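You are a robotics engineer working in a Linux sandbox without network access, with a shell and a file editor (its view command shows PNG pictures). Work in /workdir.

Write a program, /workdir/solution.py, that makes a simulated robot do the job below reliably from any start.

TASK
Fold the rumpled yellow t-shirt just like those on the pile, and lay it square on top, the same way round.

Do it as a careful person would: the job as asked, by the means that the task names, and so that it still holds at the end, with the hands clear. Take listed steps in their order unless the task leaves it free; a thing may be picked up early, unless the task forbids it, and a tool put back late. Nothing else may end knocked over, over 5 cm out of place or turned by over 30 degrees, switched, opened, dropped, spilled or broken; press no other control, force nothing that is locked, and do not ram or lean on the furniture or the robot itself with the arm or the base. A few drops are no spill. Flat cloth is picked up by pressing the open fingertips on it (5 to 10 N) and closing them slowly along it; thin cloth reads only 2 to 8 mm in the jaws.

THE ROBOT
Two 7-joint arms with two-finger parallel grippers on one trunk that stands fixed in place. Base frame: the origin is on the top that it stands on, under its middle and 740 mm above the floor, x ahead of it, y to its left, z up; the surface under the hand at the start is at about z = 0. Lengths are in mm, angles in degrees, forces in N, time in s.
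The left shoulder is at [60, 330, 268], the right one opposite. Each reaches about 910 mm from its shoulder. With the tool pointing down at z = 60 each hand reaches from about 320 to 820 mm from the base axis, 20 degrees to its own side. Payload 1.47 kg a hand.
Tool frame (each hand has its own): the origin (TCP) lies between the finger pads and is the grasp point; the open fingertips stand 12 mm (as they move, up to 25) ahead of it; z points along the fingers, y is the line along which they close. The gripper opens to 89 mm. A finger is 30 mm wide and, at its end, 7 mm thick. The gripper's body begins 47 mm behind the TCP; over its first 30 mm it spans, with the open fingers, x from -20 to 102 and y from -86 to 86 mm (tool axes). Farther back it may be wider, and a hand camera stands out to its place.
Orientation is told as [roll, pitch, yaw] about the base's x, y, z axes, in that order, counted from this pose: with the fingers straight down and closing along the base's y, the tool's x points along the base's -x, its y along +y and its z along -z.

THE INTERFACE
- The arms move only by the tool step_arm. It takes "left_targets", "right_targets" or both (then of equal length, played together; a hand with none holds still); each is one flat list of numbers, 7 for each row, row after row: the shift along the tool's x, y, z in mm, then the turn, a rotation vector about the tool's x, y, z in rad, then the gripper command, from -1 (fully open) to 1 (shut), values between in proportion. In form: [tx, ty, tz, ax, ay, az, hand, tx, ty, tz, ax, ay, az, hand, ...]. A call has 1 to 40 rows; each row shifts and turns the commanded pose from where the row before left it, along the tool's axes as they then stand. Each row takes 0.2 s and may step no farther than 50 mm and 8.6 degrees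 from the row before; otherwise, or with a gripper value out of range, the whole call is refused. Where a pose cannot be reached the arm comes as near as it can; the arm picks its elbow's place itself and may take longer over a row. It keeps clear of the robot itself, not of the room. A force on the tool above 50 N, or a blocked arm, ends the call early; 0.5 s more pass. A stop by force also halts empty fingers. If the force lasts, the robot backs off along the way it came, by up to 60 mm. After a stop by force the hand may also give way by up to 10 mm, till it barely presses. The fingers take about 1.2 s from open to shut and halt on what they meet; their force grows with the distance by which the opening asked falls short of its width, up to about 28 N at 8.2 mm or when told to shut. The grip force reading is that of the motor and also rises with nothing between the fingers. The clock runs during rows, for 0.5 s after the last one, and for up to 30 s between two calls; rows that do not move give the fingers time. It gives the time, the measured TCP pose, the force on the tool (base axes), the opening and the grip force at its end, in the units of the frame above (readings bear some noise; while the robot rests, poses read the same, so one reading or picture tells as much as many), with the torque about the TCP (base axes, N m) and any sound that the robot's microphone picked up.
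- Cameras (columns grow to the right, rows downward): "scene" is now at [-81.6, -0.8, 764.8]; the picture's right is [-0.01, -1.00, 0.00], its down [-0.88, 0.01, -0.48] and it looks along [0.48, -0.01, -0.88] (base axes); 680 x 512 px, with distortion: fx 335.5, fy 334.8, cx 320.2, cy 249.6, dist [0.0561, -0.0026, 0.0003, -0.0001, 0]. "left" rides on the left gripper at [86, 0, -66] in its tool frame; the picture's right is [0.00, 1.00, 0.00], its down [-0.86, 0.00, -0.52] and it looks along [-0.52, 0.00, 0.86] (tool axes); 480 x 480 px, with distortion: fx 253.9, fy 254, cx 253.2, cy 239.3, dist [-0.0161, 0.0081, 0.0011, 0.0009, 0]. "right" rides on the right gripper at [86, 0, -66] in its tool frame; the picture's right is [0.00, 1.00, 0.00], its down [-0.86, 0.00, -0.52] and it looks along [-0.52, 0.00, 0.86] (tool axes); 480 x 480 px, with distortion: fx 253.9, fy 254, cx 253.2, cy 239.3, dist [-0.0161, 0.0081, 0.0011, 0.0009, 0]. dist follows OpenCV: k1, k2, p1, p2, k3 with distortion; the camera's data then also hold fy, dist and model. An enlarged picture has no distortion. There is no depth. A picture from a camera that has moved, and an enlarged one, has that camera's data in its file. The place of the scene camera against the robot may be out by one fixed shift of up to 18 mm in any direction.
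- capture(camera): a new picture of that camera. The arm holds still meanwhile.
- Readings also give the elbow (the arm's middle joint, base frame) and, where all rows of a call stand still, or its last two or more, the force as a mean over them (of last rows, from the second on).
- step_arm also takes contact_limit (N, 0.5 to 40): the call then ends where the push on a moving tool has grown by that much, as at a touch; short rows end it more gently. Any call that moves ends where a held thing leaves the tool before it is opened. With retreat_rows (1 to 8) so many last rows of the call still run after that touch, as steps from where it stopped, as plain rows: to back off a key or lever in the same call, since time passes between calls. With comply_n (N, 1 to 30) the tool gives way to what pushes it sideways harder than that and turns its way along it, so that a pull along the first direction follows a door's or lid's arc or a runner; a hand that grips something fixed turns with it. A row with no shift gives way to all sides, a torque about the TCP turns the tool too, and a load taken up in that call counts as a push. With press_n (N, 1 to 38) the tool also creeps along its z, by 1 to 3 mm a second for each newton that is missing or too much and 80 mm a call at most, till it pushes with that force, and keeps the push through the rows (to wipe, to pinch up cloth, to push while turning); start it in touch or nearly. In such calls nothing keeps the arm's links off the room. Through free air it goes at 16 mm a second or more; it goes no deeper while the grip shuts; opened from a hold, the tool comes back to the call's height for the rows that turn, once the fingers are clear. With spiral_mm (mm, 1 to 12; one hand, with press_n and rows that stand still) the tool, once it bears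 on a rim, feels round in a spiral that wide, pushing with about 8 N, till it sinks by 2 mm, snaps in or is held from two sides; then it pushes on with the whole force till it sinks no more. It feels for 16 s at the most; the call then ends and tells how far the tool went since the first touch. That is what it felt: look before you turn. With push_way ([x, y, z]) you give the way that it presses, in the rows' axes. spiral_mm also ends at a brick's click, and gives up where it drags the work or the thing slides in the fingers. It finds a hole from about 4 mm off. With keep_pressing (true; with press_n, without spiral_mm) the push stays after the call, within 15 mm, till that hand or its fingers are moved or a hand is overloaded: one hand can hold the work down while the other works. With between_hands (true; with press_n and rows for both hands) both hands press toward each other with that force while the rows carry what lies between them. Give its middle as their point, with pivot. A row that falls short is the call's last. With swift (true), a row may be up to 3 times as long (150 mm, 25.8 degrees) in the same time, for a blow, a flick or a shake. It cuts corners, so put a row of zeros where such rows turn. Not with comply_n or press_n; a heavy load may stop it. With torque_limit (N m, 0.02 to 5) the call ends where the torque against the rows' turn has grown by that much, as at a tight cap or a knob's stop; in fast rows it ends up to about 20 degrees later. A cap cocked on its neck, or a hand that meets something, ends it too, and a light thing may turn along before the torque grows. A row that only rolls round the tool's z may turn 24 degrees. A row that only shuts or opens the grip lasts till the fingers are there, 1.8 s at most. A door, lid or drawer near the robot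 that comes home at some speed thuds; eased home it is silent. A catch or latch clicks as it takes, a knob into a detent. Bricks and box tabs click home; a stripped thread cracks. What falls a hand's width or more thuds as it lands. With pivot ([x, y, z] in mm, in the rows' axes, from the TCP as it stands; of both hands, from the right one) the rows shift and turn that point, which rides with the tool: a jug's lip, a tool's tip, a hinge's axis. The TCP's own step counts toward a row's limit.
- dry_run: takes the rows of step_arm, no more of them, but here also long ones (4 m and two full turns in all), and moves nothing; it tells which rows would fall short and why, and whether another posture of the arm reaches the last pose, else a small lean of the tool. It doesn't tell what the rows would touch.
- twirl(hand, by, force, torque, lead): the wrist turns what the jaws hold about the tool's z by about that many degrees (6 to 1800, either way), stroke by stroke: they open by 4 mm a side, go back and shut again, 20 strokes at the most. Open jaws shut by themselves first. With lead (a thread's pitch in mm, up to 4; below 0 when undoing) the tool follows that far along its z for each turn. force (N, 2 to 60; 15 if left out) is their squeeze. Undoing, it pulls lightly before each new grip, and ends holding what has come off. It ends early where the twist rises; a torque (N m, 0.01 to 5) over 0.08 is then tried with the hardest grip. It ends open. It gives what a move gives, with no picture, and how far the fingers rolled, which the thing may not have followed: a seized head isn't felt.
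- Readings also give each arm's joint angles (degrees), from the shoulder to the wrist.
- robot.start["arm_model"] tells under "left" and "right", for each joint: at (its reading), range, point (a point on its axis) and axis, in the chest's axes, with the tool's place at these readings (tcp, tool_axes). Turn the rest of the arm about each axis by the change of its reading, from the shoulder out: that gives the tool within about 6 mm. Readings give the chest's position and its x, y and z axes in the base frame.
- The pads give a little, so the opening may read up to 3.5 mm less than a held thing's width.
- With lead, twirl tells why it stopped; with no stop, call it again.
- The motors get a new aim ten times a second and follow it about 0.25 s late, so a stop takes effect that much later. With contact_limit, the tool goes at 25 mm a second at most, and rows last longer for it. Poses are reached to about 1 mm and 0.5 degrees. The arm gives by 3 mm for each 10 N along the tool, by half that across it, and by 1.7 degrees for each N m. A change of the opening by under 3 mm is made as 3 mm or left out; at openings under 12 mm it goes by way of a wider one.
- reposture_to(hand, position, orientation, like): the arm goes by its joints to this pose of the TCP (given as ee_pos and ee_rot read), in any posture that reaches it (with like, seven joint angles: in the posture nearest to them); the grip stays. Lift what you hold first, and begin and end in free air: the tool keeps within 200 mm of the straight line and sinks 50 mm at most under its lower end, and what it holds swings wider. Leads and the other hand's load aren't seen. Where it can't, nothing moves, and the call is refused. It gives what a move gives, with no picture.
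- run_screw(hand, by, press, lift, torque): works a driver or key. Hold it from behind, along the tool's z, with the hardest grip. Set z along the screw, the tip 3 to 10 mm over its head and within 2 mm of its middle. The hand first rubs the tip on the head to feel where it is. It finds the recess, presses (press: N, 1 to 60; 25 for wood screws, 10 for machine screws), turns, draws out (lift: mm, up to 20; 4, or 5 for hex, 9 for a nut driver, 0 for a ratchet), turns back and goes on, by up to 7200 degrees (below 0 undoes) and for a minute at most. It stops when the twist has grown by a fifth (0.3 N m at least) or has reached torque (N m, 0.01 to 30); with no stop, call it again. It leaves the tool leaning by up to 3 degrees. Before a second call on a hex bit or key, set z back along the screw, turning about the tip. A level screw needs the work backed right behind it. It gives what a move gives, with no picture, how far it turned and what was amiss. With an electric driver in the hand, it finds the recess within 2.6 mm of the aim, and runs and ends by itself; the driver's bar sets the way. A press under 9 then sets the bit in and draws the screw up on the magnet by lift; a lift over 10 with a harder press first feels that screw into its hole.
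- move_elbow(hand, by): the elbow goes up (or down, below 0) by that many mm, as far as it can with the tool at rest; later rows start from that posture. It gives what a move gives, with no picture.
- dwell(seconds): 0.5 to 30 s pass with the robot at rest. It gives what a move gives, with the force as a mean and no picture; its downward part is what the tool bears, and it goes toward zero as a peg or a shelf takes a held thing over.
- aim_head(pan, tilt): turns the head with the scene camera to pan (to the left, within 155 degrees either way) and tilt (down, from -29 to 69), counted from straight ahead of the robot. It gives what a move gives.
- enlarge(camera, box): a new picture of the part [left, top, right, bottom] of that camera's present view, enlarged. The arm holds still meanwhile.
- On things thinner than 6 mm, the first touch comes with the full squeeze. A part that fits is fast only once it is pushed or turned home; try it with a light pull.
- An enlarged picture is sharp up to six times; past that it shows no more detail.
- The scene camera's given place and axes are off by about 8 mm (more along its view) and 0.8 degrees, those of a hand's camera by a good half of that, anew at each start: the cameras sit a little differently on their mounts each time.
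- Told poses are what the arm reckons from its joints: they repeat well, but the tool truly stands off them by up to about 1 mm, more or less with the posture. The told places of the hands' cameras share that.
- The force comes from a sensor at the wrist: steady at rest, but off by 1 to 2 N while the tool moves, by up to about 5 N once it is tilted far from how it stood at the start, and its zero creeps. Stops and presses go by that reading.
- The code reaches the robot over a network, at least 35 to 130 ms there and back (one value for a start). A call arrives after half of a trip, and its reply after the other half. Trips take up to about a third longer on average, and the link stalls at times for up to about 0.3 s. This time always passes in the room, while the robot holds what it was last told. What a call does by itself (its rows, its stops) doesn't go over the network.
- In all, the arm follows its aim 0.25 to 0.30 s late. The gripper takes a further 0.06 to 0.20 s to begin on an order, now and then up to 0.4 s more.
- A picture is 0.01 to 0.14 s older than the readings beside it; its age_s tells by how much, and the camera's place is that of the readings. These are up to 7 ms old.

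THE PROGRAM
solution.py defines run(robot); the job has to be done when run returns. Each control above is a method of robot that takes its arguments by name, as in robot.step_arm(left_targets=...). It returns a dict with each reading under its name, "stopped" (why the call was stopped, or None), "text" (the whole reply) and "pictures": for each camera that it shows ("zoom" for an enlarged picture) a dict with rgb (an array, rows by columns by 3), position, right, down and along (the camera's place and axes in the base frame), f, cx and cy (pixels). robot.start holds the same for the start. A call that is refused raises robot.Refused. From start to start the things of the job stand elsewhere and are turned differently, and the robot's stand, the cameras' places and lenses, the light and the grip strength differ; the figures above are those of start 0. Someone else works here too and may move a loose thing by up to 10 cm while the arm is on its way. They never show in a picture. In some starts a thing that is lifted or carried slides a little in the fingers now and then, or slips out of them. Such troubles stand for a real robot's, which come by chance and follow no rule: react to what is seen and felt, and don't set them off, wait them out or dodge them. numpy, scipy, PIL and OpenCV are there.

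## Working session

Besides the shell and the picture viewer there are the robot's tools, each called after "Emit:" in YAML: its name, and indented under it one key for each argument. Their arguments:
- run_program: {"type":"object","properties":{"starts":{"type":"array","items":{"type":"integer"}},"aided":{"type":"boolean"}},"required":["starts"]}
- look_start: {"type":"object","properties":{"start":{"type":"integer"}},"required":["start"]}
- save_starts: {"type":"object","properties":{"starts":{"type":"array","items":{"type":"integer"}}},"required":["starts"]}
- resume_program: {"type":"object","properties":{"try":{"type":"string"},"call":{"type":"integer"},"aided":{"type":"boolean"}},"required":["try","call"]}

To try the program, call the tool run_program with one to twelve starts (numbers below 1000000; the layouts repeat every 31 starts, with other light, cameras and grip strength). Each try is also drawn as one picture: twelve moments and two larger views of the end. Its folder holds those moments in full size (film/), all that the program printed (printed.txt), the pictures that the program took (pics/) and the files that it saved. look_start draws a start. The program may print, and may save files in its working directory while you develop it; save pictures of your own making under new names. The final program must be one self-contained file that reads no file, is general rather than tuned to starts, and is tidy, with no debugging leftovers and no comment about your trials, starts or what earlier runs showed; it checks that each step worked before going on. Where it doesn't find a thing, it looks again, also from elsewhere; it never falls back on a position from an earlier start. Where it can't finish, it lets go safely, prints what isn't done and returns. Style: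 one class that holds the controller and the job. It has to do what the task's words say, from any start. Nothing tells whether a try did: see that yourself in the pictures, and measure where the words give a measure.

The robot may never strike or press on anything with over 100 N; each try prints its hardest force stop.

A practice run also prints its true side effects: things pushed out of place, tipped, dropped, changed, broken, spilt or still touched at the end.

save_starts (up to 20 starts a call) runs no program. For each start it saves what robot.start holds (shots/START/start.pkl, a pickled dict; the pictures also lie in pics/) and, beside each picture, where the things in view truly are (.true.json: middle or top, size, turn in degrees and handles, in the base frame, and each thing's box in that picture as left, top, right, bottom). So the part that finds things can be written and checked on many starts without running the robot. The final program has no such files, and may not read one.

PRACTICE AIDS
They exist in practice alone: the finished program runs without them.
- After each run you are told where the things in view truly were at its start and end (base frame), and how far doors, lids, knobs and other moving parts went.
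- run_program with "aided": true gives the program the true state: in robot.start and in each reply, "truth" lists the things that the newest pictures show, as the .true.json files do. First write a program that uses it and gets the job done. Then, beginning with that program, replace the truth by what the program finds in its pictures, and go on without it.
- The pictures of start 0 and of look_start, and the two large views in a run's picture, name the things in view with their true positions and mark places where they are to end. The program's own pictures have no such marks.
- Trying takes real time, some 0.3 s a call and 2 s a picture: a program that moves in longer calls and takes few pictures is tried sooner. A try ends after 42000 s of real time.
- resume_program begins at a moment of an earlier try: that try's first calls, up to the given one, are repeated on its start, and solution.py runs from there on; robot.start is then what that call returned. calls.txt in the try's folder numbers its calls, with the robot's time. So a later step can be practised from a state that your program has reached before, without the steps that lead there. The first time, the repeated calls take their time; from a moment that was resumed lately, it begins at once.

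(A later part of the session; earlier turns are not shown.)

```bash
cd /workdir/dev; sed -n 345,685p job.py
```

```text
            options[hand] = [(lean, [self.grip_pose(hand, point, heading, -lean * unit(direction), level),
                                     self.goal(hand, [450, 150 * SIDE[hand]], 500, heading + turn, (0, 0))])
                             for heading in self.headings(hand, point, direction) for lean in (0, 20)]
        cost, paths = self.ranked(options)[0]
        self.note("take", {hand: np.round(path[0]).tolist() for hand, path in paths.items()}, round(cost))
        for hand, path in paths.items():
            self.outward[hand] = corners[hand][1] - path[0][3]
        self.pinch({hand: path[0] for hand, path in paths.items()})

    def take_tip(self):
        """Pinch the sharpest tip of the crumpled shirt. Returns the hand that holds it."""
        self.watch_pile()
        cloth = self.locate_shirt()
        if cloth is None:
            return self.take_off_pile()
        choices = [(angle + 0.5 * max(30 - self.lookup(self.ease[hand], tip), 0) + 0.05 * length(tip - SHOULDER[hand]),
                    hand, tip, direction) for tip, direction, angle in self.tips(cloth) for hand in HANDS
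                   if self.lookup(self.ease[hand], tip) > -45]
        if not choices:
            raise GiveUp("no corner of the shirt is within reach")
        _, hand, tip, direction = min(choices, key=lambda choice: choice[0])
        self.take_corners({hand: (tip, direction)})
        return hand

    def take_off_pile(self):
        """Pinch the shirt where it has been laid on the pile. Returns the hand that holds it."""
        if not self.over_pile:
            raise GiveUp("the shirt is not in sight")
        hand = min(HANDS, key=lambda hand: length(self.pile[:2] - SHOULDER[hand]))
        tip = placed([90, 50 * self.way * SIDE[hand]], self.pile[:2], self.pile[2])
        self.take_corners({hand: (tip, self.pile[2])}, self.pile[3] + FOLDED_HEIGHT + 10)
        return hand

    def draw_out(self, hand):
        """Hang the shirt from one hand, drag its lower end over the table and pinch that with the other."""
        *start, direction = self.place_to_draw(hand)
        top = self.goal(hand, start, 560, self.facing(hand, start, direction), (0, 0))
        self.carry({hand: [self.clear_of_cloth(hand, 240), top]}, 60)
        self.over_pile = False
        self.carry({hand: [self.goal(hand, placed([x, 0], start, direction), z) for x, z in ((15, 490), (DRAW, 250))]}, 36)
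        cloth, _ = self.look(placed([[x, y] for x in (-60, DRAW) for y in (-120, 120)], start, direction))
        tips = self.tips(cloth)
        if not tips:
            raise Lost("the shirt's lower end does not show")
        self.take_corners({OTHER[hand]: min(tips, key=lambda tip: tip[0] @ unit(direction) + 0.3 * tip[2])[:2]})

    def pair(self, middle, z, line, width, splay=0, start=None):
        """Poses of both hands, width apart on a line that runs from the right hand to the left."""
        poses = {}
        for hand in HANDS:
            point, last = middle + SIDE[hand] * width / 2 * unit(line), start and start[hand]
            heading = self.facing(hand, point, line - 90 + SIDE[hand] * (90 + splay), last)
            poses[hand] = self.goal(hand, point, z, heading, (0, 0))
        return poses

    def span(self):
        return length(self.measured("left")[0] - self.measured("right")[0])

    def swing(self, middle, z, line, width):
        """Poses that take both hands, width apart, to a line in three even stages."""
        left, right = (self.pose[hand][:3] for hand in HANDS)
        first = np.r_[(left + right)[:2] / 2, max(left[2], right[2], 110), bearing(left - right)]
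        last = np.r_[middle, z, 90 + wrap(line - 90)]
        first[3] = 90 + wrap(first[3] - 90)
        stages = []
        for share in (0.33, 0.67, 1):
            x, y, z, line = first + share * (last - first)
            stages.append(self.pair(np.array([x, y]), z, line, width, 0, stages[-1] if stages else None))
        return stages

    def hold_up(self):
        """Lift the shirt by both hands and draw it taut. Returns how far it hangs and the way that lays it face up."""
        middle, line = placed([200, 0], self.stage[:2], self.stage[2]), self.stage[2] + 90
        stages = [{hand: self.clear_of_cloth(hand, 70) for hand in HANDS}]
        stages += self.swing(middle, 520, line, max(self.span() - 15, 230))
        self.carry({hand: [poses[hand] for poses in stages] for hand in HANDS}, [46, 70, 80, 70])
        self.move(self.pair(middle, 520, line, 570), 5, contact_limit=3)
        if not all(self.holds(hand) for hand in HANDS):
            raise Lost("the shirt slipped out of the fingers")
        drop, face_near = self.see_hanging()
        return drop, -1 if face_near else 1

    def lay(self, frame, way, drop, run, splay, bend=0):
        """Drag the hanging shirt down over the table, from run ahead of the frame's origin back to it.

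        The hands start turned by bend, and end with the held corners turned outward by splay.
        """
        width, line = self.span() - 8, frame[2] + 90 * way
        stages = self.swing(placed([run, 0], frame[:2], frame[2]), max(drop + 70, 380), line + bend, width)
        for x, z, share in ((run, drop + 20, 0), (170, 180, 0.6), (35, TIP + 24, 1), (0, TIP + 11, 1)):
            stages.append(self.pair(placed([x, 0], frame[:2], frame[2]), z, line + bend * x / run, width,
                                    way * share * splay, stages[-1]))
        for poses, hand in itertools.product(stages[:5], HANDS):
            poses[hand][4] = -np.clip(0.16 * (260 - min(pose[0] for pose in poses.values())), 0, 26)
        self.carry({hand: [poses[hand] for poses in stages] for hand in HANDS}, [60, 60, 55, 40, 34, 34, 20])

    def drape(self, drop):
        """Lay the stretched shirt out and take its hem if that shows, else the tip that trails farthest."""
        drop = np.clip(drop, 240, 450)
        frame = self.place_to_drape(self.span(), drop - 30)
        self.lay(frame, 1, drop, drop + 40, 20)
        cloth, _ = self.look(placed([[x, y] for x in (0, 340) for y in (-240, 240)], frame[:2], frame[2]))
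        corners = self.find_hem(cloth)
        if corners is None:
            tips = self.free_tips(cloth)
            if not tips:
                raise Lost("no corner of the shirt lies free")
            tip = max(tips, key=lambda tip: local(tip[0], frame[:2], frame[2])[0] - 0.7 * tip[2])
            corners = {min(HANDS, key=lambda hand: length(tip[0] - self.pose[hand][:2])): tip[:2]}
        self.release(list(corners))
        self.take_corners(corners)

    def lay_by_hem(self, frame, way, run, bend=0):
        """Lay the shirt out by its hem and let go. Returns its mask and that of its daisy."""
        self.lay(np.r_[placed([14, 0], frame[:2], frame[2]), frame[2]], way, SHIRT_DROP, run, 40, bend)
        self.release()
        self.park()
        self.watch_pile()
        return self.look(placed(SHIRT, frame[:2], frame[2]))

    def swap_hands(self, way):
        """Put the hem down crosswise and take each of its corners with the other hand."""
        frame, bend = self.place_to_swap(way)
        cloth, _ = self.lay_by_hem(frame, way, SWAP_RUN, bend)
        self.take_corners({hand: self.hem_corner(cloth, frame, -way * SIDE[hand]) for hand in HANDS})

    def lay_face_down(self):
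        """Lay the shirt out to be folded. Returns its mask and frame, or None after taking it up by its sleeves."""
        frame = self.place_to_fold()
        cloth, daisy = self.lay_by_hem(frame, -self.way, SHIRT_DROP + 15)
        shirt, matched = self.match_shirt(cloth, frame)
        trunk = [[s, t] for s in range(45, 400, 12) for t in range(-110, 111, 10)]
        covered = self.lookup(cloth, placed(trunk, shirt[:2], shirt[2])).mean()
        self.note("flat", shirt.round(), round(matched, 2), round(covered, 3), daisy.sum() * CELL ** 2)
        if matched > 0.7 and covered > 0.99 and daisy.sum() * CELL ** 2 < 1500:
            return cloth, shirt
        sides = {hand: -self.way * SIDE[hand] for hand in HANDS}
        self.take_corners({hand: (placed(self.outermost(cloth, shirt, side, SLEEVE) + [0, 20 * side], shirt[:2], shirt[2]),
                                  shirt[2] + 90 * side) for hand, side in sides.items()})
        return None

    def spread(self):
        """Change grips until the hands hold the hem, and lay the shirt flat on its face. Returns its mask and frame."""
        self.draw_out(self.take_tip())
        drapes = 0
        for _ in range(9):
            drop, way = self.hold_up()
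            if not (255 < self.span() < 332 and drop > 380):
                drapes += 1
                if drapes > 3:
                    break
                self.drape(drop)
            elif way != self.way:
                self.swap_hands(way)
            else:
                flat, drapes = self.lay_face_down(), 0
                if flat:
                    return flat
        raise Lost("the shirt does not come to lie flat")

    # --------------------------------------------------------------- folding

    def fold_side(self, cloth, shirt, side, creases):
        """Carry a hem corner and a sleeve over a crease, given by its two ends. Returns the shirt's new mask."""
        outward = unit(shirt[2] + 90 * side)
        flaps = []
        for station, direction, stretch in ((20, 135, -3), (SLEEVE, 90, 3)):
            s, t = self.outermost(cloth, shirt, side, station)
            run = 2 * side * (t - np.interp(s, CREASE_ENDS, creases)) - CURL
            if run < 25:
                raise Lost("a side of the shirt does not lie spread out")
            height = 0.42 * run + 10
            arc = [(placed([s + stretch, t - side * share * run], shirt[:2], shirt[2]), z, turn) for share, z, turn in
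                   ((0.1, 0.6 * height + 8, 0.1), (0.5, height, 0.5), (0.85, 0.6 * height + 8, 0.9), (1, 17, 1))]
            flaps.append((placed([s, t], shirt[:2], shirt[2]), shirt[2] + side * direction, arc))
            self.note("flap", side, round(s), round(t), round(run))
        choices = []
        for order in (HANDS, HANDS[::-1]):
            options = {hand: [(50 - lean, [self.grip_pose(hand, point, heading)] + [
                self.tip_pose(hand, place, z, heading, turn * lean * outward) for place, z, turn in arc])
                for heading in self.headings(hand, point, direction) for lean in (50, 35, 20, 0)]
                for hand, (point, direction, arc) in zip(order, flaps)}
            choices += self.ranked(options)[:1]
        cost, paths = min(choices, key=lambda choice: choice[0])
        self.note("side", side, round(cost), {hand: path[-1].round().tolist() for hand, path in paths.items()})
        self.pinch({hand: path[0] for hand, path in paths.items()})
        self.carry({hand: path[1:] for hand, path in paths.items()}, 26)
        self.withdraw(40)
        return self.look(placed(SHIRT, shirt[:2], shirt[2]))[0]

    def folded_edge(self, cloth, shirt, side):
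        """Where a folded side runs at the two ends of its crease."""
        stations = np.arange(70.0, 391, 20)
        edge = self.edges(cloth, shirt, stations)[side]
        line = np.polyfit(stations, edge, 1)
        self.note("edge", side, edge.astype(int).tolist(), np.polyval(line, CREASE_ENDS).round())
        if np.abs(edge - np.polyval(line, stations)).max() > 20 or np.abs(side * edge - SIDE_CREASE).max() > 42:
            raise Lost("a side did not stay folded")
        return np.polyval(line, CREASE_ENDS)

    def fold_sides(self, cloth, shirt):
        """Fold both sides in. Returns the mask and the frame of the strip that is left."""
        cloth = self.fold_side(cloth, shirt, 1, [SIDE_CREASE] * 2)
        shift = np.clip(self.folded_edge(cloth, shirt, 1) - SIDE_CREASE, -20, 20) * [1, 0.5]
        cloth = self.fold_side(cloth, shirt, -1, shift - SIDE_CREASE)
        left, right = (self.folded_edge(cloth, shirt, side) for side in (1, -1))
        hem, collar = placed(np.c_[CREASE_ENDS, (left + right) / 2], shirt[:2], shirt[2])
        direction = shirt[2] + wrap(bearing(collar - hem) - shirt[2])
        last = np.percentile(local(self.grid[cloth], hem, direction)[:, 0], 99.95)
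        self.note("strip", direction.round(1), round(last + CREASE_ENDS[0]), (left - right).round())
        if np.abs(left - right - 180).max() > 45:
            raise Lost("the folded sides did not leave an even strip")
        return cloth, np.r_[placed([last - COLLAR, 0], hem, direction), direction]

    def unwound(self, hand, point, heading):
        """The heading, given up in part where it would wind the wrist far."""
        twist = heading - bearing(point - SHOULDER[hand])
        return heading - np.clip(twist - np.clip(twist, -138, 138), -18, 18)

    def side_by_side(self, frame, way, grip, lean, level, route):
        """The paths on which the hands pinch the strip, grip to either side of a frame's origin, and carry it.

        route(lean) lists the stages, each as (frame, how far along it, height, lean along it), for a last lean.
        """
        options = {hand: [] for hand in HANDS}
        for hand in HANDS:
            side = way * SIDE[hand]
            point = placed([0, side * grip], frame[:2], frame[2])
            for heading, spread, last in itertools.product(self.headings(hand, point, frame[2] + 90), (10, 22),
                                                           (45, 30, 15, 0)):
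                path = [self.grip_pose(hand, point, self.unwound(hand, point, heading),
                                       placed([lean, -side * spread], 0, frame[2]), level)]
                for stage, x, z, tilt in route(last):
                    place = placed([x, side * (grip + 1)], stage[:2], stage[2])
                    path.append(self.tip_pose(hand, place, z, self.unwound(hand, place, heading + stage[2] - frame[2]),
                                              placed([tilt, -side * spread], 0, stage[2])))
                options[hand].append((spread - last + 35, path))
        choices = self.ranked(options)
        cost, paths = next((choice for choice in choices[:12] if self.reaches(choice[1])), choices[0])
        self.note("pair", round(cost), {hand: path[-1].round().tolist() for hand, path in paths.items()})
        return paths

    def reaches(self, paths):
        """Whether a dry run finds the paths free."""
        rows = {hand: np.array([self.goal(hand, z=path[0][2] + 75, start=path[0]), *path]) for hand, path in paths.items()}
        text = self.robot.dry_run(**{hand + "_targets": self.targets(hand, poses) for hand, poses in rows.items()})["text"]
        self.note("dry", text[:200])
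        return "short by" not in text

    def fold_hem(self, cloth, strip):
        """Carry the hem over to the shoulders. Returns the frame of the bundle at its collar's tips."""
        points = local(self.grid[cloth], strip[:2], strip[2])
        hem = max(np.percentile(points[np.abs(points[:, 1] - t) < 15, 0], 0.5) for t in (-58, 58))
        frame = np.r_[placed([hem + 26, 0], strip[:2], strip[2]), strip[2]]
        run = HEM_GOAL - hem - 26
        self.note("hem", round(hem))
        paths = self.side_by_side(frame, -self.way, 58, 0, 3, lambda lean: [
            (frame, share * run, z, -turn * lean) for share, z, turn in
            ((0.08, 55, 0), (0.35, 0.38 * run, 0.2), (0.65, 0.38 * run, 0.6), (0.87, 75, 0.9), (1, 26, 1))])
        self.pinch({hand: path[0] for hand, path in paths.items()})
        self.carry({hand: path[1:] for hand, path in paths.items()}, 32)
        self.withdraw(44)
        cloth, _ = self.look(placed([[s, t] for s in (170, COLLAR) for t in (-70, 70)], strip[:2], strip[2]))
        points = local(self.grid[cloth], strip[:2], strip[2])
        (first, right), (last, left) = np.percentile(points, [0.3, 99.7], axis=0)
        self.note("bundle", round(first), round(last), round(right), round(left))
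        if abs(last - first - 225) > 45 or left - right > 235:
            raise Lost("the folded shirt is not of the pile's size")
        return strip

    def stack(self, strip):
        """Lift the folded shirt by its shoulders and lay it on the pile, its fold first and its face up."""
        self.locate_pile()
        start = np.r_[placed([BUNDLE_GRIP[0], 0], strip[:2], strip[2]), strip[2] + 180]
        pile = np.r_[self.pile[:2], start[2] + wrap(self.pile[2] - start[2])]
        top = self.pile[3]

        def route(lean):
            touch, end = 0.3 * lean - 112, 50
            lifted, above = (np.r_[placed([x, 0], frame[:2], frame[2]), frame[2]] for frame, x in ((start, 150), (pile, touch)))
            return ([(start, 0, 55, 10), (start, 95, 165, 0), (lifted, 0, top + 235, 0)]
                    + [(lifted + share * (above - lifted), 0, top + 235, -0.45 * share * lean) for share in (0.5, 1)]
                    + [(pile, touch, top + 178, -0.45 * lean), (pile, 0.44 * touch + 0.56 * end, top + 112, -0.8 * lean),
                       (pile, end, top + 24, -lean)])

        paths = self.side_by_side(start, self.way, BUNDLE_GRIP[1], 10, 10, route)
        self.pinch({hand: path[0] for hand, path in paths.items()})
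        self.over_pile = True
        self.carry({hand: path[1:6] for hand, path in paths.items()}, [26, 36, 36, 36, 30])
        self.note("carried")
        self.carry({hand: path[6:] for hand, path in paths.items()}, [20, 24, 22])
        self.note("carried")
        self.withdraw(50)

    def check_stack(self):
        """See that the shirt's daisy lies over the pile's, and that no cloth sticks out."""
        picture = self.zoom(at_height(self.pile[:2] + 230 * unit(np.arange(0, 360, 45)), PILE_TOP))
        self.note("pile picture", picture)
        top = self.pile + [0, 0, 0, FOLDED_HEIGHT]
        yellow, white, heart = self.colours(self.plan_view(picture, top[3]))
        offsets = [local(daisy, top[:2], top[2]) + [DAISY_OFFSET, 0] for daisy in self.find_daisies(white, heart)]
        beyond = -self.inside_by(self.fill(self.pile_outline(top)))
        cloth = self.largest(self.despeckled(yellow) & ~self.hidden(top[3]))
        self.note("laid", np.round(offsets), [(d, (cloth & (beyond > d)).sum() * CELL ** 2) for d in (10, 15, 20, 25, 30)])
        if not offsets or np.abs(offsets).max(1).min() > 35:
            raise Lost("the shirt does not lie square on the pile")
        if (cloth & (beyond > 30)).sum() * CELL ** 2 > 100:
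            raise Lost("cloth sticks out of the pile")

    # ------------------------------------------------------------------- job

    def prepare(self):
        for hand in HANDS:
            self.set_posture(hand)
        self.aim(0)
        self.calibrate()
        self.move({hand: self.parked(hand) for hand in HANDS}, 110)
        self.find_table(self.capture())
        self.locate_pile()

    def work(self):
        self.prepare()
        for _ in range(ATTEMPTS):
            try:
                self.stack(self.fold_hem(*self.fold_sides(*self.spread())))
                self.check_stack()
                return
            except Lost as trouble:
                print(f"Starting over: {trouble}.")
                self.put_down()
            if self.reading["clock"] > LAST_START:
                break
        raise GiveUp("it could not be folded neatly")

    def run(self):
        try:
            self.work()
        except (GiveUp, self.robot.Refused) as reason:
            print(f"The shirt is not folded on the pile: {reason}.")
            if any(self.holds(hand) for hand in self.pose):
                self.put_down()
```

```bash
cd /workdir/dev; grep -n "def " job_v3.py; sed -n '/def place_to_fold/,/def headings/p' job_v3.py; sed -n '/def lay_by_hem/,$p' job_v3.py
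```

```text
2:    def edges(self, cloth, shirt, stations):
9:    def hem_corner(self, cloth, shirt, side):
15:    def look(self, around):
24:    def search(self, find):
37:    def locate_shirt(self):
39:        def find(picture):
45:    def see_pile(self, picture):
53:    def locate_pile(self):
61:    def watch_pile(self):
75:    def map_room(self):
92:    def arms_apart(points):
102:    def best_place(self, liked, turns, margins):
111:            def at(plan, points):
115:            def apart(points):
127:    def place_to_draw(self, hand):
135:    def place_to_drape(self, width, drop, way):
144:    def place_to_swap(self, way):
146:        def place(liked):
147:            def margins(at, apart):
162:    def place_to_fold(self):
164:        def margins(at, apart):
183:    def headings(self, hand, point, direction):
192:    def facing(self, hand, point, direction, start=None):
198:    def tip_pose(self, hand, point, height, heading, lean=(0, 0), opening=0):
205:    def grip_pose(self, hand, point, heading, lean=(0, 0), level=0):
209:    def ranked(self, options):
214:        def rated(hand, dislike, path):
228:    def pinch(self, poses):
248:    def clear_of_cloth(self, hand, z):
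254:    def carry(self, paths, steps=46):
260:    def release(self, hands=HANDS):
263:    def withdraw(self, opening):
272:    def park(self, hands=HANDS):
281:    def put_down(self):
298:    def take_corners(self, corners, level=0):
315:    def take_hem(self, cloth, shirt, way):
318:    def take_tip(self):
333:    def take_off_pile(self):
342:    def draw_out(self, hand):
355:    def pair(self, middle, z, line, width, splay=0, start=None):
364:    def span(self):
367:    def swing(self, middle, z, line, width):
379:    def hold_up(self):
391:    def lay(self, frame, way, drop, run, splay, bend=0):
403:    def drape(self, drop, way):
410:    def read_drape(self, frame):
425:    def hem_is_free(frame, shirt, matched):
429:    def take_diagonal(self, hand):
441:    def take_sleeves_and_hem(self, drop):
463:    def lay_by_hem(self, frame, way, run, bend=0):
471:    def flat_frame(self, cloth, daisy, frame):
483:    def spread(self, hand):
504:    def tuck_side(self, shirt, side, crease, overshoot):
525:    def folded_edge(self, cloth, shirt, side):
535:    def tuck_sides(self, shirt):
540:    def measure_strip(self, cloth, shirt):
551:    def stack_paths(self, hand, strip, width):
572:    def reaches(self, paths):
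579:    def stack(self, strip, width):
592:    def check_stack(self):
609:    def prepare(self):
618:    def work(self):
633:    def run(self):
    def place_to_fold(self):
        """Where the shirt can be laid flat and folded, its collar the same way as the pile's."""
        def margins(at, apart):
            values = [at(self.room, cover(SHIRT * [1, 0.9])), at(self.room, SHIRT) + 15,
                      at(self.clear, [[470, t] for t in (-170, 0, 170)]) + 25,
                      at(self.clear, [[s, t] for s in CREASE_ENDS for t in (-195, 195)]) + 10]
            for hand in HANDS:
                side = self.way * SIDE[hand]
                values += [at(self.ease[hand], [[14, 145 * side], [210, 57 * side]]),
                           at(self.aloft[hand], [[SHIRT_DROP + 20, 145 * side]]) + 20]
                ends = [{one: [s, SIDE_CREASE * side] for one, s in zip(order, CREASE_ENDS)}
                        for order in (HANDS, HANDS[::-1])]
                values.append(np.maximum(*(np.minimum.reduce([
                    apart(points), *(at(self.ease[one], [[s, t], [s, -0.7 * t]]) for one, (s, t) in points.items())])
                    for points in ends)))
            return values

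        return self.best_place(90 - 90 * self.way, np.arange(-64, 65, 8), margins)[0]

    # -------------------------------------------------------------- handling

    def headings(self, hand, point, direction):
    def lay_by_hem(self, frame, way, run, bend=0):
        """Lay the shirt out by its hem and let go. Returns its mask and that of its daisy."""
        self.lay(np.r_[placed([14, 0], frame[:2], frame[2]), frame[2]], way, SHIRT_DROP, run, 40, bend)
        self.release()
        self.park()
        self.watch_pile()
        return self.look(placed(SHIRT, frame[:2], frame[2]))

    def flat_frame(self, cloth, daisy, frame):
        """The frame of the shirt that was laid at frame, and whether it lies flat with its face up."""
        guesses = [np.r_[placed([x, y], frame[:2], frame[2]), frame[2] + a]
                   for x in (-20, 0, 20) for y in (-20, 0, 20) for a in (-5, 0, 5)]
        shirt, matched = self.match_shirt(cloth, guesses)
        trunk = [[s, t] for s in range(12, 400, 12) for t in range(-110, 111, 10)]
        covered = self.lookup(cloth, placed(trunk, shirt[:2], shirt[2])).mean()
        shown = (length(local(self.grid[daisy], shirt[:2], shirt[2]) - DAISY) < 70).sum() * CELL ** 2
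        self.note("flat", shirt.round(), round(matched), round(covered, 3), shown,
                  local(self.grid[daisy], shirt[:2], shirt[2]).mean(0).round() if shown else "")
        return shirt, covered > 0.96 and matched > 520 and shown > 6000

    def spread(self, hand):
        """Get the shirt, held by one hand, to lie flat with its face up. Returns its frame."""
        self.take_sleeves_and_hem(self.take_diagonal(hand))
        for _ in range(4):
            drop, way = self.hold_up()
            if not (235 < self.span() < 360 and drop > 370):
                raise Lost("the hands do not hold the hem's corners")
            if way == self.way:
                frame = self.place_to_fold()
                cloth, daisy = self.lay_by_hem(frame, way, SHIRT_DROP + 15)
                shirt, flat = self.flat_frame(cloth, daisy, frame)
                if flat:
                    return shirt
            else:
                frame, bend = self.place_to_swap(way)
                cloth, _ = self.lay_by_hem(frame, way, SWAP_RUN, bend)
            self.take_hem(cloth, frame, self.way)
        raise Lost("the shirt does not lie flat")

    # --------------------------------------------------------------- folding

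    def tuck_side(self, shirt, side, crease, overshoot):
        """Lift one side by the ends of its crease, swing it under and lay the crease back. Returns the mask."""
        inward = -unit(shirt[2] + 90 * side)
        ends = placed(np.c_[CREASE_ENDS, crease], shirt[:2], shirt[2])
        arc = ((30, 30, 0), (157, 157, 0), (70 - overshoot, 58, 0.5), (14 - overshoot, 14, 1))
        choices = []
        for order in (HANDS, HANDS[::-1]):
            options = {}
            for hand, point, stretch in zip(order, ends, (-4, 4)):
                taut = point + stretch * unit(shirt[2])
                options[hand] = [(45 - lean, [self.grip_pose(hand, point, heading)] + [
                    self.tip_pose(hand, taut + x * inward, z, heading, share * lean * inward) for x, z, share in arc])
                    for heading in self.headings(hand, point, shirt[2]) for lean in (45, 33, 20)]
            choices += self.ranked(options)[:1]
        cost, paths = min(choices, key=lambda choice: choice[0])
        self.note("tuck", side, round(cost))
        self.pinch({hand: path[0] for hand, path in paths.items()})
        self.carry({hand: path[1:] for hand, path in paths.items()}, [30, 30, 22, 22])
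        self.withdraw(24)
        return self.look(placed(SHIRT, shirt[:2], shirt[2]))[0]

    def folded_edge(self, cloth, shirt, side):
        """Where a folded side runs at the two ends of its crease."""
        stations = np.arange(30.0, 391, 20)
        edge = self.edges(cloth, shirt, stations)[side]
        line = np.polyfit(stations, edge, 1)
        self.note("edge", side, edge, np.polyval(line, CREASE_ENDS).round())
        if np.abs(edge - np.polyval(line, stations)).max() > 16 or np.abs(side * edge - 92).max() > 36:
            raise Lost("a side did not go under")
        return np.polyval(line, CREASE_ENDS)

    def tuck_sides(self, shirt):
        """Fold both sides under. Returns the mask of the strip that is left."""
        cloth = self.tuck_side(shirt, 1, [SIDE_CREASE] * 2, 14)
        return self.tuck_side(shirt, -1, self.folded_edge(cloth, shirt, 1) - 2 * SIDE_CREASE, 4)

    def measure_strip(self, cloth, shirt):
        """The frame of the strip at its cross crease, and its width."""
        left, right = (self.folded_edge(cloth, shirt, side) for side in (1, -1))
        hem, collar = placed(np.c_[CREASE_ENDS, (left + right) / 2], shirt[:2], shirt[2])
        direction = shirt[2] + wrap(bearing(collar - hem) - shirt[2])
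        first, last = np.percentile(local(self.grid[cloth], hem, direction)[:, 0], [0.5, 99.95])
        self.note("strip", direction.round(1), round(first), round(last), (left - right).round())
        if np.abs(left - right - 180).max() > 28 or abs(last - first - 440) > 35:
            raise Lost("the folded sides did not leave an even strip")
        return np.r_[placed([last - CROSS_CREASE, 0], hem, direction), direction], (left - right).mean()

    def stack_paths(self, hand, strip, width):
        """The options for a hand to lift the strip by its cross crease and draw it, doubled, onto the pile."""
        side = self.way * SIDE[hand]
        across = side * (width / 2 - CROSS_GRIP)
        top, end = self.pile[3], 29 - CROSS_CREASE / 2
        turn = wrap(self.pile[2] - strip[2])
        above = np.r_[placed([end + 191, 0], self.pile[:2], self.pile[2]), strip[2] + turn]
        stages = [(strip, 0, 50, 0), (strip, 0, top + 250, 0)]
        stages += [(strip + share * (above - strip), 0, top + 255, 0) for share in (0.33, 0.67, 1)]
        stages += [(above, x, top + z, lean) for x, z, lean in ((0, 225, 0), (-15, 190, 0), (-135, 66, 0.5), (-191, 20, 1))]
        point = placed([0, across], strip[:2], strip[2])
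        options = []
        for heading, spread, last in itertools.product(self.headings(hand, point, strip[2] + 90), (18, 27),
                                                       (40, 25, 10, -5, -20, -35)):
            path = [self.grip_pose(hand, point, heading, placed([0, -side * spread], 0, strip[2]))]
            for frame, x, z, lean in stages:
                path.append(self.tip_pose(hand, placed([x, across + 2 * side], frame[:2], frame[2]), z,
                                          heading + frame[2] - strip[2], placed([lean * last, -side * spread], 0, frame[2])))
            options.append((2 * spread - last, path))
        return options

    def reaches(self, paths):
        """Whether a dry run finds the paths free."""
        rows = {hand: np.array([self.goal(hand, z=path[0][2] + 75, start=path[0]), *path]) for hand, path in paths.items()}
        text = self.robot.dry_run(**{hand + "_targets": self.targets(hand, poses) for hand, poses in rows.items()})["text"]
        self.note("dry", text)
        return "short by" not in text

    def stack(self, strip, width):
        """Fold the strip in half by lifting it at its middle, and lay it on the pile."""
        self.locate_pile()
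        choices = self.ranked({hand: self.stack_paths(hand, strip, width) for hand in HANDS})
        cost, paths = next((choice for choice in choices[:20] if self.reaches(choice[1])), choices[0])
        self.note("stack", round(cost), {hand: path[-1].round().tolist() for hand, path in paths.items()})
        self.pinch({hand: path[0] for hand, path in paths.items()})
        self.over_pile = True
        self.carry({hand: path[1:6] for hand, path in paths.items()}, [30, 40, 36, 36, 30])
        self.note("carried")
        self.carry({hand: path[6:] for hand, path in paths.items()}, [20, 24, 26, 20])
        self.withdraw(30)

    def check_stack(self):
        """See that the shirt's daisy lies over the pile's, and that no cloth sticks out."""
        picture = self.zoom(at_height(self.pile[:2] + 230 * unit(np.arange(0, 360, 45)), PILE_TOP))
        self.note("pile picture", picture)
        top = self.pile + [0, 0, 0, FOLDED_HEIGHT]
        yellow, white, heart = self.colours(self.plan_view(picture, top[3]))
        offsets = [local(daisy, top[:2], top[2]) + [DAISY_OFFSET, 0] for daisy in self.find_daisies(white, heart)]
        beyond = -self.inside_by(self.fill(self.pile_outline(top)))
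        cloth = self.largest(self.despeckled(yellow) & ~self.hidden(top[3]))
        self.note("laid", np.round(offsets), [(d, (cloth & (beyond > d)).sum() * CELL ** 2) for d in (10, 15, 20, 25, 30)])
        if not offsets or np.abs(offsets).max(1).min() > 35:
            raise Lost("the shirt does not lie square on the pile")
        if (cloth & (beyond > 30)).sum() * CELL ** 2 > 100:
            raise Lost("cloth sticks out of the pile")

    # ------------------------------------------------------------------- job

    def prepare(self):
        for hand in HANDS:
            self.set_posture(hand)
        self.aim(0)
        self.calibrate()
        self.park()
        self.find_table(self.capture())
        self.locate_pile()

    def work(self):
        self.prepare()
        for _ in range(ATTEMPTS):
            try:
                shirt = self.spread(self.take_tip())
                self.stack(*self.measure_strip(self.tuck_sides(shirt), shirt))
                self.check_stack()
                return
            except Lost as trouble:
                print(f"Starting over: {trouble}.")
                self.put_down()
            if self.reading["clock"] > LAST_START:
                break
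        raise GiveUp("it could not be folded neatly")

    def run(self):
        try:
            self.work()
        except (GiveUp, self.robot.Refused) as reason:
            print(f"The shirt is not folded on the pile: {reason}.")
            if any(self.holds(hand) for hand in self.pose):
                self.put_down()
```

```bash
cd /workdir/dev; sed -n 1,50p core_v3.py; cat log.py exp.py k1.py m2.py mkres.py g2.py g3.py ed.py
```

```text
"""Spread out a rumpled t-shirt, fold it like those on the pile and lay it on top."""
import itertools

import cv2
import numpy as np
from scipy import ndimage, optimize
from scipy.spatial.transform import Rotation

HANDS = ("left", "right")
OTHER = {"left": "right", "right": "left"}
SIDE = {"left": 1, "right": -1}
SHOULDER = {"left": np.array([60.0, 330.0]), "right": np.array([60.0, -330.0])}
SHOULDER_Z = 268.0
SHOULDER_MARGIN = 25.0      # the robot keeps this much more room round an upper arm than it fills
OPEN = 88.8                 # widest opening of the jaws
TIP = 24.5                  # how far nearly shut fingertips stand ahead of the TCP
TWIST = 150.0               # how far a wrist may be wound either way
CELL = 2.0                  # size of a cell in the plan views of the table
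PLAN_CORNER = np.array([-100.0, -800.0])
PLAN_SHAPE = (550, 800)
HEAD_TILT = 52.0
PINCH = 50.0                # opening at which the fingertips are set on cloth
DRAW = 330.0                # how far one hand drags the shirt to lay its lower end out
SWAP_RUN = 330.0            # how far the hem is dragged when it is only put down
ATTEMPTS = 10
LAST_START = 700.0          # the time after which no new attempt is begun

# The flat shirt, as (from the hem towards the collar, to the left of its middle line).
SHIRT_SIDE = np.array([[0, 159], [258, 160], [255, 200], [338, 253], [392, 138], [427, 62], [440, 50]], float)
SHIRT = np.vstack([SHIRT_SIDE, [[421, 0]], SHIRT_SIDE[::-1] * [1, -1]])
CORNERS = [(kind, SHIRT_SIDE[i] * [1, side], direction * side) for side in (1, -1)
           for kind, i, direction in (("hem", 0, 135), ("sleeve", 3, 73), ("cuff", 2, 153))]
SHIRT_DROP = 450.0          # how far it hangs under the hands when held by its hem
DAISY = np.array([290.0, 0.0])
SIDE_CREASE = 86.0          # from the middle line to where a side is pinched
CREASE_ENDS = (14.0, 392.0)
CROSS_CREASE = 232.0        # from the collar's tips to the last crease
CROSS_GRIP = 38.0           # how far inside the folded sides that crease is pinched

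# A folded shirt: its whole size, that of its flat top, and where the daisy is on it.
PILE_SIZE = (229.0, 189.0)
FOLDED_SIZE = (216.0, 175.0)
DAISY_OFFSET = 46.0
PILE_TOP = 55.0
FOLDED_HEIGHT = 18.0
FOLDED_OUTLINE = np.array([[-0.5, -0.5], [0.43, -0.5], [0.5, -0.3], [0.5, 0.3], [0.43, 0.5], [-0.5, 0.5]])


def unit(degrees):
    a = np.radians(degrees)


import time,builtins,pickle
_log=open('log.txt','w')
def print(*a,**k):
    builtins.print(*a,file=_log,**k); _log.flush()
class Timeout(Exception): pass
class Logged(ShirtFolder):
    shots=0
    limit=215
    def note(s,*w):
        if w[0]=='move':
            L=s.reading
            print(f"t={L['clock']} {w[2] or ''} rows={len(next(iter(w[1].values())))} {'STOP '+L['stopped'][:90] if L['stopped'] else ''}")
            bad=False
            for h,p in w[1].items():
                m=length(s.measured(h)[0]-p[-1][:3]); bad|=m>9 and 'contact_limit' not in w[2]
                print('    ',h[0],np.round(p[-1]).astype(int).tolist(),'at',L[h+'_ee_pos'],'miss',round(m,1),'F',L[h+'_wrist_force'],'w',L[h+'_gripper_width'],L[h+'_finger_force'],'q',np.round(L[h+'_joint angles']).astype(int).tolist())
            T=[x for x in L['text'].split('\n') if x and not x.startswith(('left_','right_','clock','chest','head'))]
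            if bad or any('short' in x or 'sound' in x or 'heard' in x for x in T): print('   TEXT',' | '.join(T)[:700])
            if L['clock']>s.limit: raise Timeout()
        elif w[0]=='zoom': print('zoom')
        elif w[0]=='carried':
            p=(s.pose['left']+s.pose['right'])[:2]/2; s.zoom(at_height(p+170*unit(np.arange(0,360,45)),np.array([40,330]*4)))
        elif w[0] in('look','pile picture'):
            s.shots+=1; name=f"{'L' if w[0]=='look' else 'P'}{s.shots:02d}"; print('dump',name); s.dump(name,pic=w[1])
        else: print(*w)
    def check_stack(s):
        try: super().check_stack(); print('CHECK OK')
        except Lost as e: print('CHECK FAILED',e)
    def dump(s,name,**k):
        pickle.dump(dict(k,err=s.camera_error,wood=s.wood,pile=s.pile,pose=dict(s.pose),reading={a:b for a,b in s.reading.items() if a!='pictures'},scene={a:(b if a!='rgb' else b[:,:,:1]*0) for a,b in s.scene.items()},table=s.table.astype('f2')),open(name+'.pkl','wb'))


def run(robot):
    import traceback
    try: Logged(robot).run()
    except Timeout: print('TIMEOUT')
    except Exception: print(traceback.format_exc())
"""kinematic walk through every stage with ideal cloth"""
import sys,numpy as np,time,builtins
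import kin,mock
from scipy.spatial.transform import Rotation as Rot
exec(open('/workdir/dev/core.py').read()+open('/workdir/dev/job.py').read())
class KM(mock.Mock):
    taut=500; stage=''; worst={}
    def step_arm(s,left_targets=None,right_targets=None,swift=False,contact_limit=None,press_n=None,**kw):
        A={h:np.array(v,float).reshape(-1,7) for h,v in(('left',left_targets),('right',right_targets)) if v is not None}
        k=3 if swift else 1
        assert len({len(a) for a in A.values()})==1
        for h,a in A.items():
            if not 1<=len(a)<=40 or np.linalg.norm(a[:,:3],axis=1).max()>50*k or np.degrees(np.linalg.norm(a[:,3:6],axis=1).max())>8.6*k or abs(a[:,6]).max()>1 or not np.isfinite(a).all(): raise mock.Refused('rows '+str(a))
        stop=None; short=set()
        for i in range(len(a)):
            for h,a in A.items():
                p,R=s.cmd[h]; p,R=p+R@a[i,:3],R@Rot.from_rotvec(a[i,3:6]).as_matrix()
                if press_n and i==0: p=p-[0,0,5]
                s.cmd[h]=p,R
                q=s.q[h].copy(); q[2]*=.85; q,e,an=kin.ik(h,p,R,q,25); s.q[h]=q
                if e>3 or an>2:
                    if h not in short: s.issues.append((s.stage,'short',h[0],np.round(p).tolist(),round(e),round(an),np.round(q).astype(int).tolist()))
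                    short.add(h); s.cur[h]=kin.fk(h,q)[:2]
                else: s.cur[h]=p,R
                s.w[h]=max((1-a[i,6])*44.4,4)
            s.clock+=.2
            if contact_limit and np.linalg.norm(s.cur['left'][0]-s.cur['right'][0])>s.taut: stop='taut'; break
        for h in short: s.cmd[h]=s.cur[h]
        s.clock+=.6
        return s.reading(stop)
class K(ShirtFolder):
    def note(s,*w):
        if w[0]=='move' and s.pile is not None:
            n=len(next(iter(w[1].values())))
            g=min(s.clearance(*[s.arm_balls(h,w[1][h][i] if h in w[1] else s.pose[h])[None] for h in HANDS])[0] for i in range(n)) if 'contact_limit' not in w[2] else 99
            if g<-8: s.robot.issues.append((s.robot.stage,'gap',round(g),{h[0]:np.round(p[-1]).astype(int).tolist() for h,p in w[1].items()}))
        if w[0] in('side','pair'): s.costs.append((w[-2],*[int(length(p[4:6])) for p in w[-1].values()]))
    def see_hanging(s): return 450,False
    def look(s,a): return s.cloth,s.cloth
FULL=sys.argv[1]=='f'
for k in map(int,sys.argv[2:]):
    m=KM(k); s=K(m); s.costs=[]; s.prepare(); t=m.clock
    def st(n): m.stage=n
    try:
      if FULL:
        st('drape'); s.take_corners({h:(np.array([380,120.*SIDE[h]+s.stage[1]*.5]),90*SIDE[h]) for h in HANDS}); m.taut=455; s.hold_up()
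        f=s.place_to_drape(455,250); s.lay(f,1,280,320,20); s.release(['left'])
        st('hem'); s.take_corners({'left':(placed([215,-35],f[:2],f[2]),f[2]+5)}); m.taut=300; s.hold_up()
        st('swap'); f,b=s.place_to_swap(-s.way); s.cloth=s.fill(placed(SHIRT,f[:2],f[2])); s.swap_hands(-s.way); s.hold_up()
        st('lay'); f=s.place_to_fold(); s.lay_by_hem(f,-s.way,SHIRT_DROP+15)
      else: f=s.place_to_fold()
      sh=SHIRT.copy(); sh[:,1]=sh[:,1].clip(-200,260); sh[:,0]=sh[:,0].clip(15,500); s.cloth=s.fill(placed(sh,f[:2],f[2]))
      st('side1'); s.fold_side(s.cloth,f,1,[88,88]); st('side2'); s.fold_side(s.cloth,f,-1,[-88,-88])
      sh[:,1]=sh[:,1].clip(-88,88); c=s.fill(placed(sh,f[:2],f[2])); sh[:,0]=sh[:,0].clip(220,500); s.cloth=s.fill(placed(sh,f[:2],f[2]))
      st('hemfold'); s.fold_hem(c,f)
      st('stack'); s.stack(f)
    except Lost as e: m.issues.append((m.stage,'LOST',str(e)))
    print('==',k,'way',s.way,'t',round(t),round(m.clock),f.round(),s.costs)
    for i in m.issues: print('    ',*i)
    sys.stdout.flush()
import mock,sys,os,runpy,shutil,numpy as np,traceback
st=int(sys.argv[1]); out=f'/tmp/mock/start{st}'; shutil.rmtree(out,ignore_errors=True); os.makedirs(out); os.chdir(out)
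G={}; exec(open('/workdir/solution.py').read(),G)
if len(sys.argv)>2:
    m=mock.Mock(st,out,flat=np.array([400,0,0.])); s=G['Logged'](m); s.limit=2000; s.prepare(); fr=np.array([185,0,0.])
    c,d=s.look(G['placed'](G['SHIRT'],np.array([185,0]),0)); sh,ok=s.match_shirt(c,fr); print(sh,ok)
    strip=s.fill(G['placed'](np.array([[0,88],[440,88],[440,-88],[0,-88]]),sh[:2],sh[2]))
    def fake():
        look=s.look; s.look=lambda a:(strip,strip); s.fold_side=lambda *a:strip
        try: print(s.fold_sides(c,sh)[1])
        finally: s.look=look; del s.fold_side
    def retake():
        s.lay_by_hem=lambda *a:(c,c); s.place_to_fold=lambda:fr; print(s.lay_face_down()); del s.lay_by_hem,s.place_to_fold
    for f in (retake,s.put_down,lambda:s.fold_sides(c,sh),fake,lambda:s.fold_hem(strip,sh),lambda:s.stack(sh),s.check_stack,s.take_off_pile,s.put_down,s.take_tip,s.put_down):
        try: f()
        except G['Lost'] as e: print('lost',e)
else:
    m=mock.Mock(st,out); G['run'](m)
print(m.clock,len(m.issues))
"""usage: mkres.py PKL script.py : builds solution.py for a resume with the state of that dump"""
import sys,pickle,numpy as np
d=pickle.load(open(sys.argv[1],'rb'))
state=f"STATE=dict(err={d['err'].tolist()},wood={d['wood'].tolist()},pile={d['pile'].tolist()})\n"
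boot='''
class Resumed(Logged):
    limit=2000
    def __init__(s,robot):
        st=robot.start; cap=robot.capture(camera='scene'); st.setdefault('pictures',{})['scene']=cap['pictures']['scene']
        super().__init__(robot); s.reading=robot.dwell(seconds=0.5)
        s.camera_error=np.array(STATE['err']); s.pile=np.array(STATE['pile'])
        for h in HANDS: s.adopt(h); s.pose[h][6]=s.reading[h+'_gripper_width'] if s.reading[h+'_gripper_width']>20 else 0
        s.find_table(s.scene); s.wood=np.array(STATE['wood']); s.map_room()
    def cam(s,*hands):
        for h in hands: s.robot.capture(camera=h)
def run(robot):
    import traceback
    try: Exp(robot).script()
    except Exception: print(traceback.format_exc())
'''
src=''.join(open('/workdir/dev/'+f).read() for f in('core.py','job.py','log.py'))+state+boot+open(sys.argv[2]).read()
open('/workdir/solution.py','w').write(src)
"""g2.py RUN start[,start] from to cols width: zoom pictures of tries with labels"""
import sys,glob,cv2,numpy as np
run,starts,a,b,cols,w=sys.argv[1],sys.argv[2].split(','),*map(int,sys.argv[3:7]); ims=[]
for st in starts:
    r=f'../runs/{run}_start{st}'; Z=sorted(glob.glob(r+'/pics/*_zoom.png')); lab=[]
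    for l in open(r+'/log.txt'):
        if l.startswith('zoom'): lab.append('')
        elif lab and l.startswith(('dump','hanging','flat')): lab[-1]+=' '+' '.join(l.split()[1:3])[:14]
    for i in range(len(Z))[a:b]:
        im=cv2.imread(Z[i]); k=w/max(im.shape[:2]); im=cv2.resize(im,None,fx=k,fy=k,interpolation=cv2.INTER_AREA); h=int(w*.76); o=np.zeros((h,w,3),np.uint8); im=im[:h,:w]; o[:im.shape[0],:im.shape[1]]=im
        cv2.putText(o,f"{st} #{i} c{Z[i].split('/')[-1][:3]}{lab[i] if i<len(lab) else ''}",(3,14),0,.5,(255,255,0),1); ims.append(o)
    while len(ims)%cols: ims.append(ims[0]*0)
cv2.imwrite('/tmp/a.png',np.vstack([np.hstack(ims[i:i+cols]) for i in range(0,len(ims),cols)]))
"""g3.py cols k run_start:Lnn ... top views"""
import sys,numpy as np,cv2
exec(open('core.py').read()+open('job.py').read())
import ld
cols,k=int(sys.argv[1]),float(sys.argv[2]); ims=[]
for a in sys.argv[3:]:
    r,ns=a.split(':'); run,st=r.split('_'); c=None
    for n in ns.split(','):
        s,d=ld.load(f'../runs/{run}_start{st}/{n}.pkl',ShirtFolder)
        if n[0]=='P':
            im,px=ld.top(s,d['pic'],s.pile[:2],200,z=75,k=k*1.4,ang=s.pile[2]); cv2.polylines(im,[px(placed(FOLDED_OUTLINE*PILE_SIZE,s.pile[:2],s.pile[2]))],True,(255,0,0),1)
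        else:
            if c is None: c=s.grid[s.see_shirt(d['pic'])[0]].mean(0)
            im,px=ld.top(s,d['pic'],c,280,k=k)
        im=cv2.resize(im,(int(560*k),)*2); cv2.putText(im,st+n,(3,13),0,.5,(255,255,0),1); ims.append(im)
while len(ims)%cols: ims.append(ims[0]*0)
cv2.imwrite('/tmp/a.png',np.vstack([np.hstack(ims[i:i+cols]) for i in range(0,len(ims),cols)]))
def edit(f,*pairs):
    s=open('/workdir/dev/'+f).read()
    for a,b in pairs:
        assert s.count(a)==1,(s.count(a),a)
        s=s.replace(a,b)
    open('/workdir/dev/'+f,'w').write(s)
```

```bash
cd /workdir; ls runs | tr '\n' ' '; ls runs/016_start127; cat runs/016_start127/printed.txt | tail -30; cat start0/pics/000_scene.json | head -50; ls shots | head -50; cat shots/0/pics/*scene.true.json 2>/dev/null | head -80
```

```text
003_start0 004_start11 004_start12 004_start17 004_start3 004_start4 004_start9 005_start4 006_start11 006_start12 006_start13 006_start17 006_start20 006_start24 006_start28 006_start3 006_start30 006_start5 006_start8 006_start9 007_start13 008_start12 009_start13 009_start15 009_start16 009_start18 009_start2 009_start22 009_start23 009_start25 009_start30 009_start4 009_start7 009_start8 010_start30 011_start30 012_start30 013_start30 014_start0 015_start0 016_start125 016_start126 016_start127 016_start129 016_start132 016_start134 016_start140 016_start141 016_start144 016_start146 016_start150 016_start151 017_start186 017_start187 017_start189 017_start194 017_start196 017_start198 017_start200 017_start202 017_start203 017_start207 017_start213 017_start216 L02.pkl
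L03.pkl
L04.pkl
L05.pkl
L06.pkl
L07.pkl
L08.pkl
L09.pkl
L10.pkl
P01.pkl
P11.pkl
P12.pkl
calls.txt
film
film.png
log.txt
pics
printed.txt
solution.py
{"position": [-81.6, -0.8, 764.8], "right": [-0.0113, -0.9999, 0.0], "down": [-0.8793, 0.0099, -0.4762], "along": [0.4762, -0.0054, -0.8793], "f": 335.5, "cx": 320.2, "cy": 249.6, "fy": 334.8, "dist": [0.0561, -0.0026, 0.0003, -0.0001, 0], "model": "radial", "age_s": 0.083}0
1
10
11
12
13
14
15
16
17
18
19
2
20
21
22
23
24
25
26
27
28
29
3
30
31
32
33
39
4
5
6
62
7
8
9
{"time_s": 0.0, "things": [{"name": "daisy t-shirt", "centre": [276.0, -11.0, 26.0], "corners": [[398.0, -68.0, 7.0], [274.0, 103.0, 8.0], [159.0, -12.0, 5.0], [240.0, -105.0, 31.0]], "top_z": 73.0, "own_corners": [[295.0, -12.0, 1.0], [245.0, 32.0, 1.0], [213.0, 60.0, 5.0], [361.0, -61.0, 1.0]], "lies_open": 0.24, "neck": [240.0, 98.0, 1.0], "box": [280, 225, 369, 314]}, {"name": "folded daisy t-shirt", "centre": [280.0, -265.0, 52.0], "size": [189.0, 229.0, 21.0], "yaw": -119.0, "tilt": 0, "foot_top_z": [42.0, 62.0], "box": [386, 214, 482, 309]}, {"name": "folded daisy t-shirt", "centre": [285.0, -259.0, 31.0], "size": [189.0, 229.0, 21.0], "yaw": -118.0, "tilt": 0, "foot_top_z": [18.0, 43.0], "box": [383, 218, 453, 310]}, {"name": "folded daisy t-shirt", "centre": [277.0, -262.0, 10.0], "size": [189.0, 229.0, 21.0], "yaw": -121.0, "tilt": 0, "foot_top_z": [-2.0, 22.0], "box": [382, 280, 452, 317]}]}
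```

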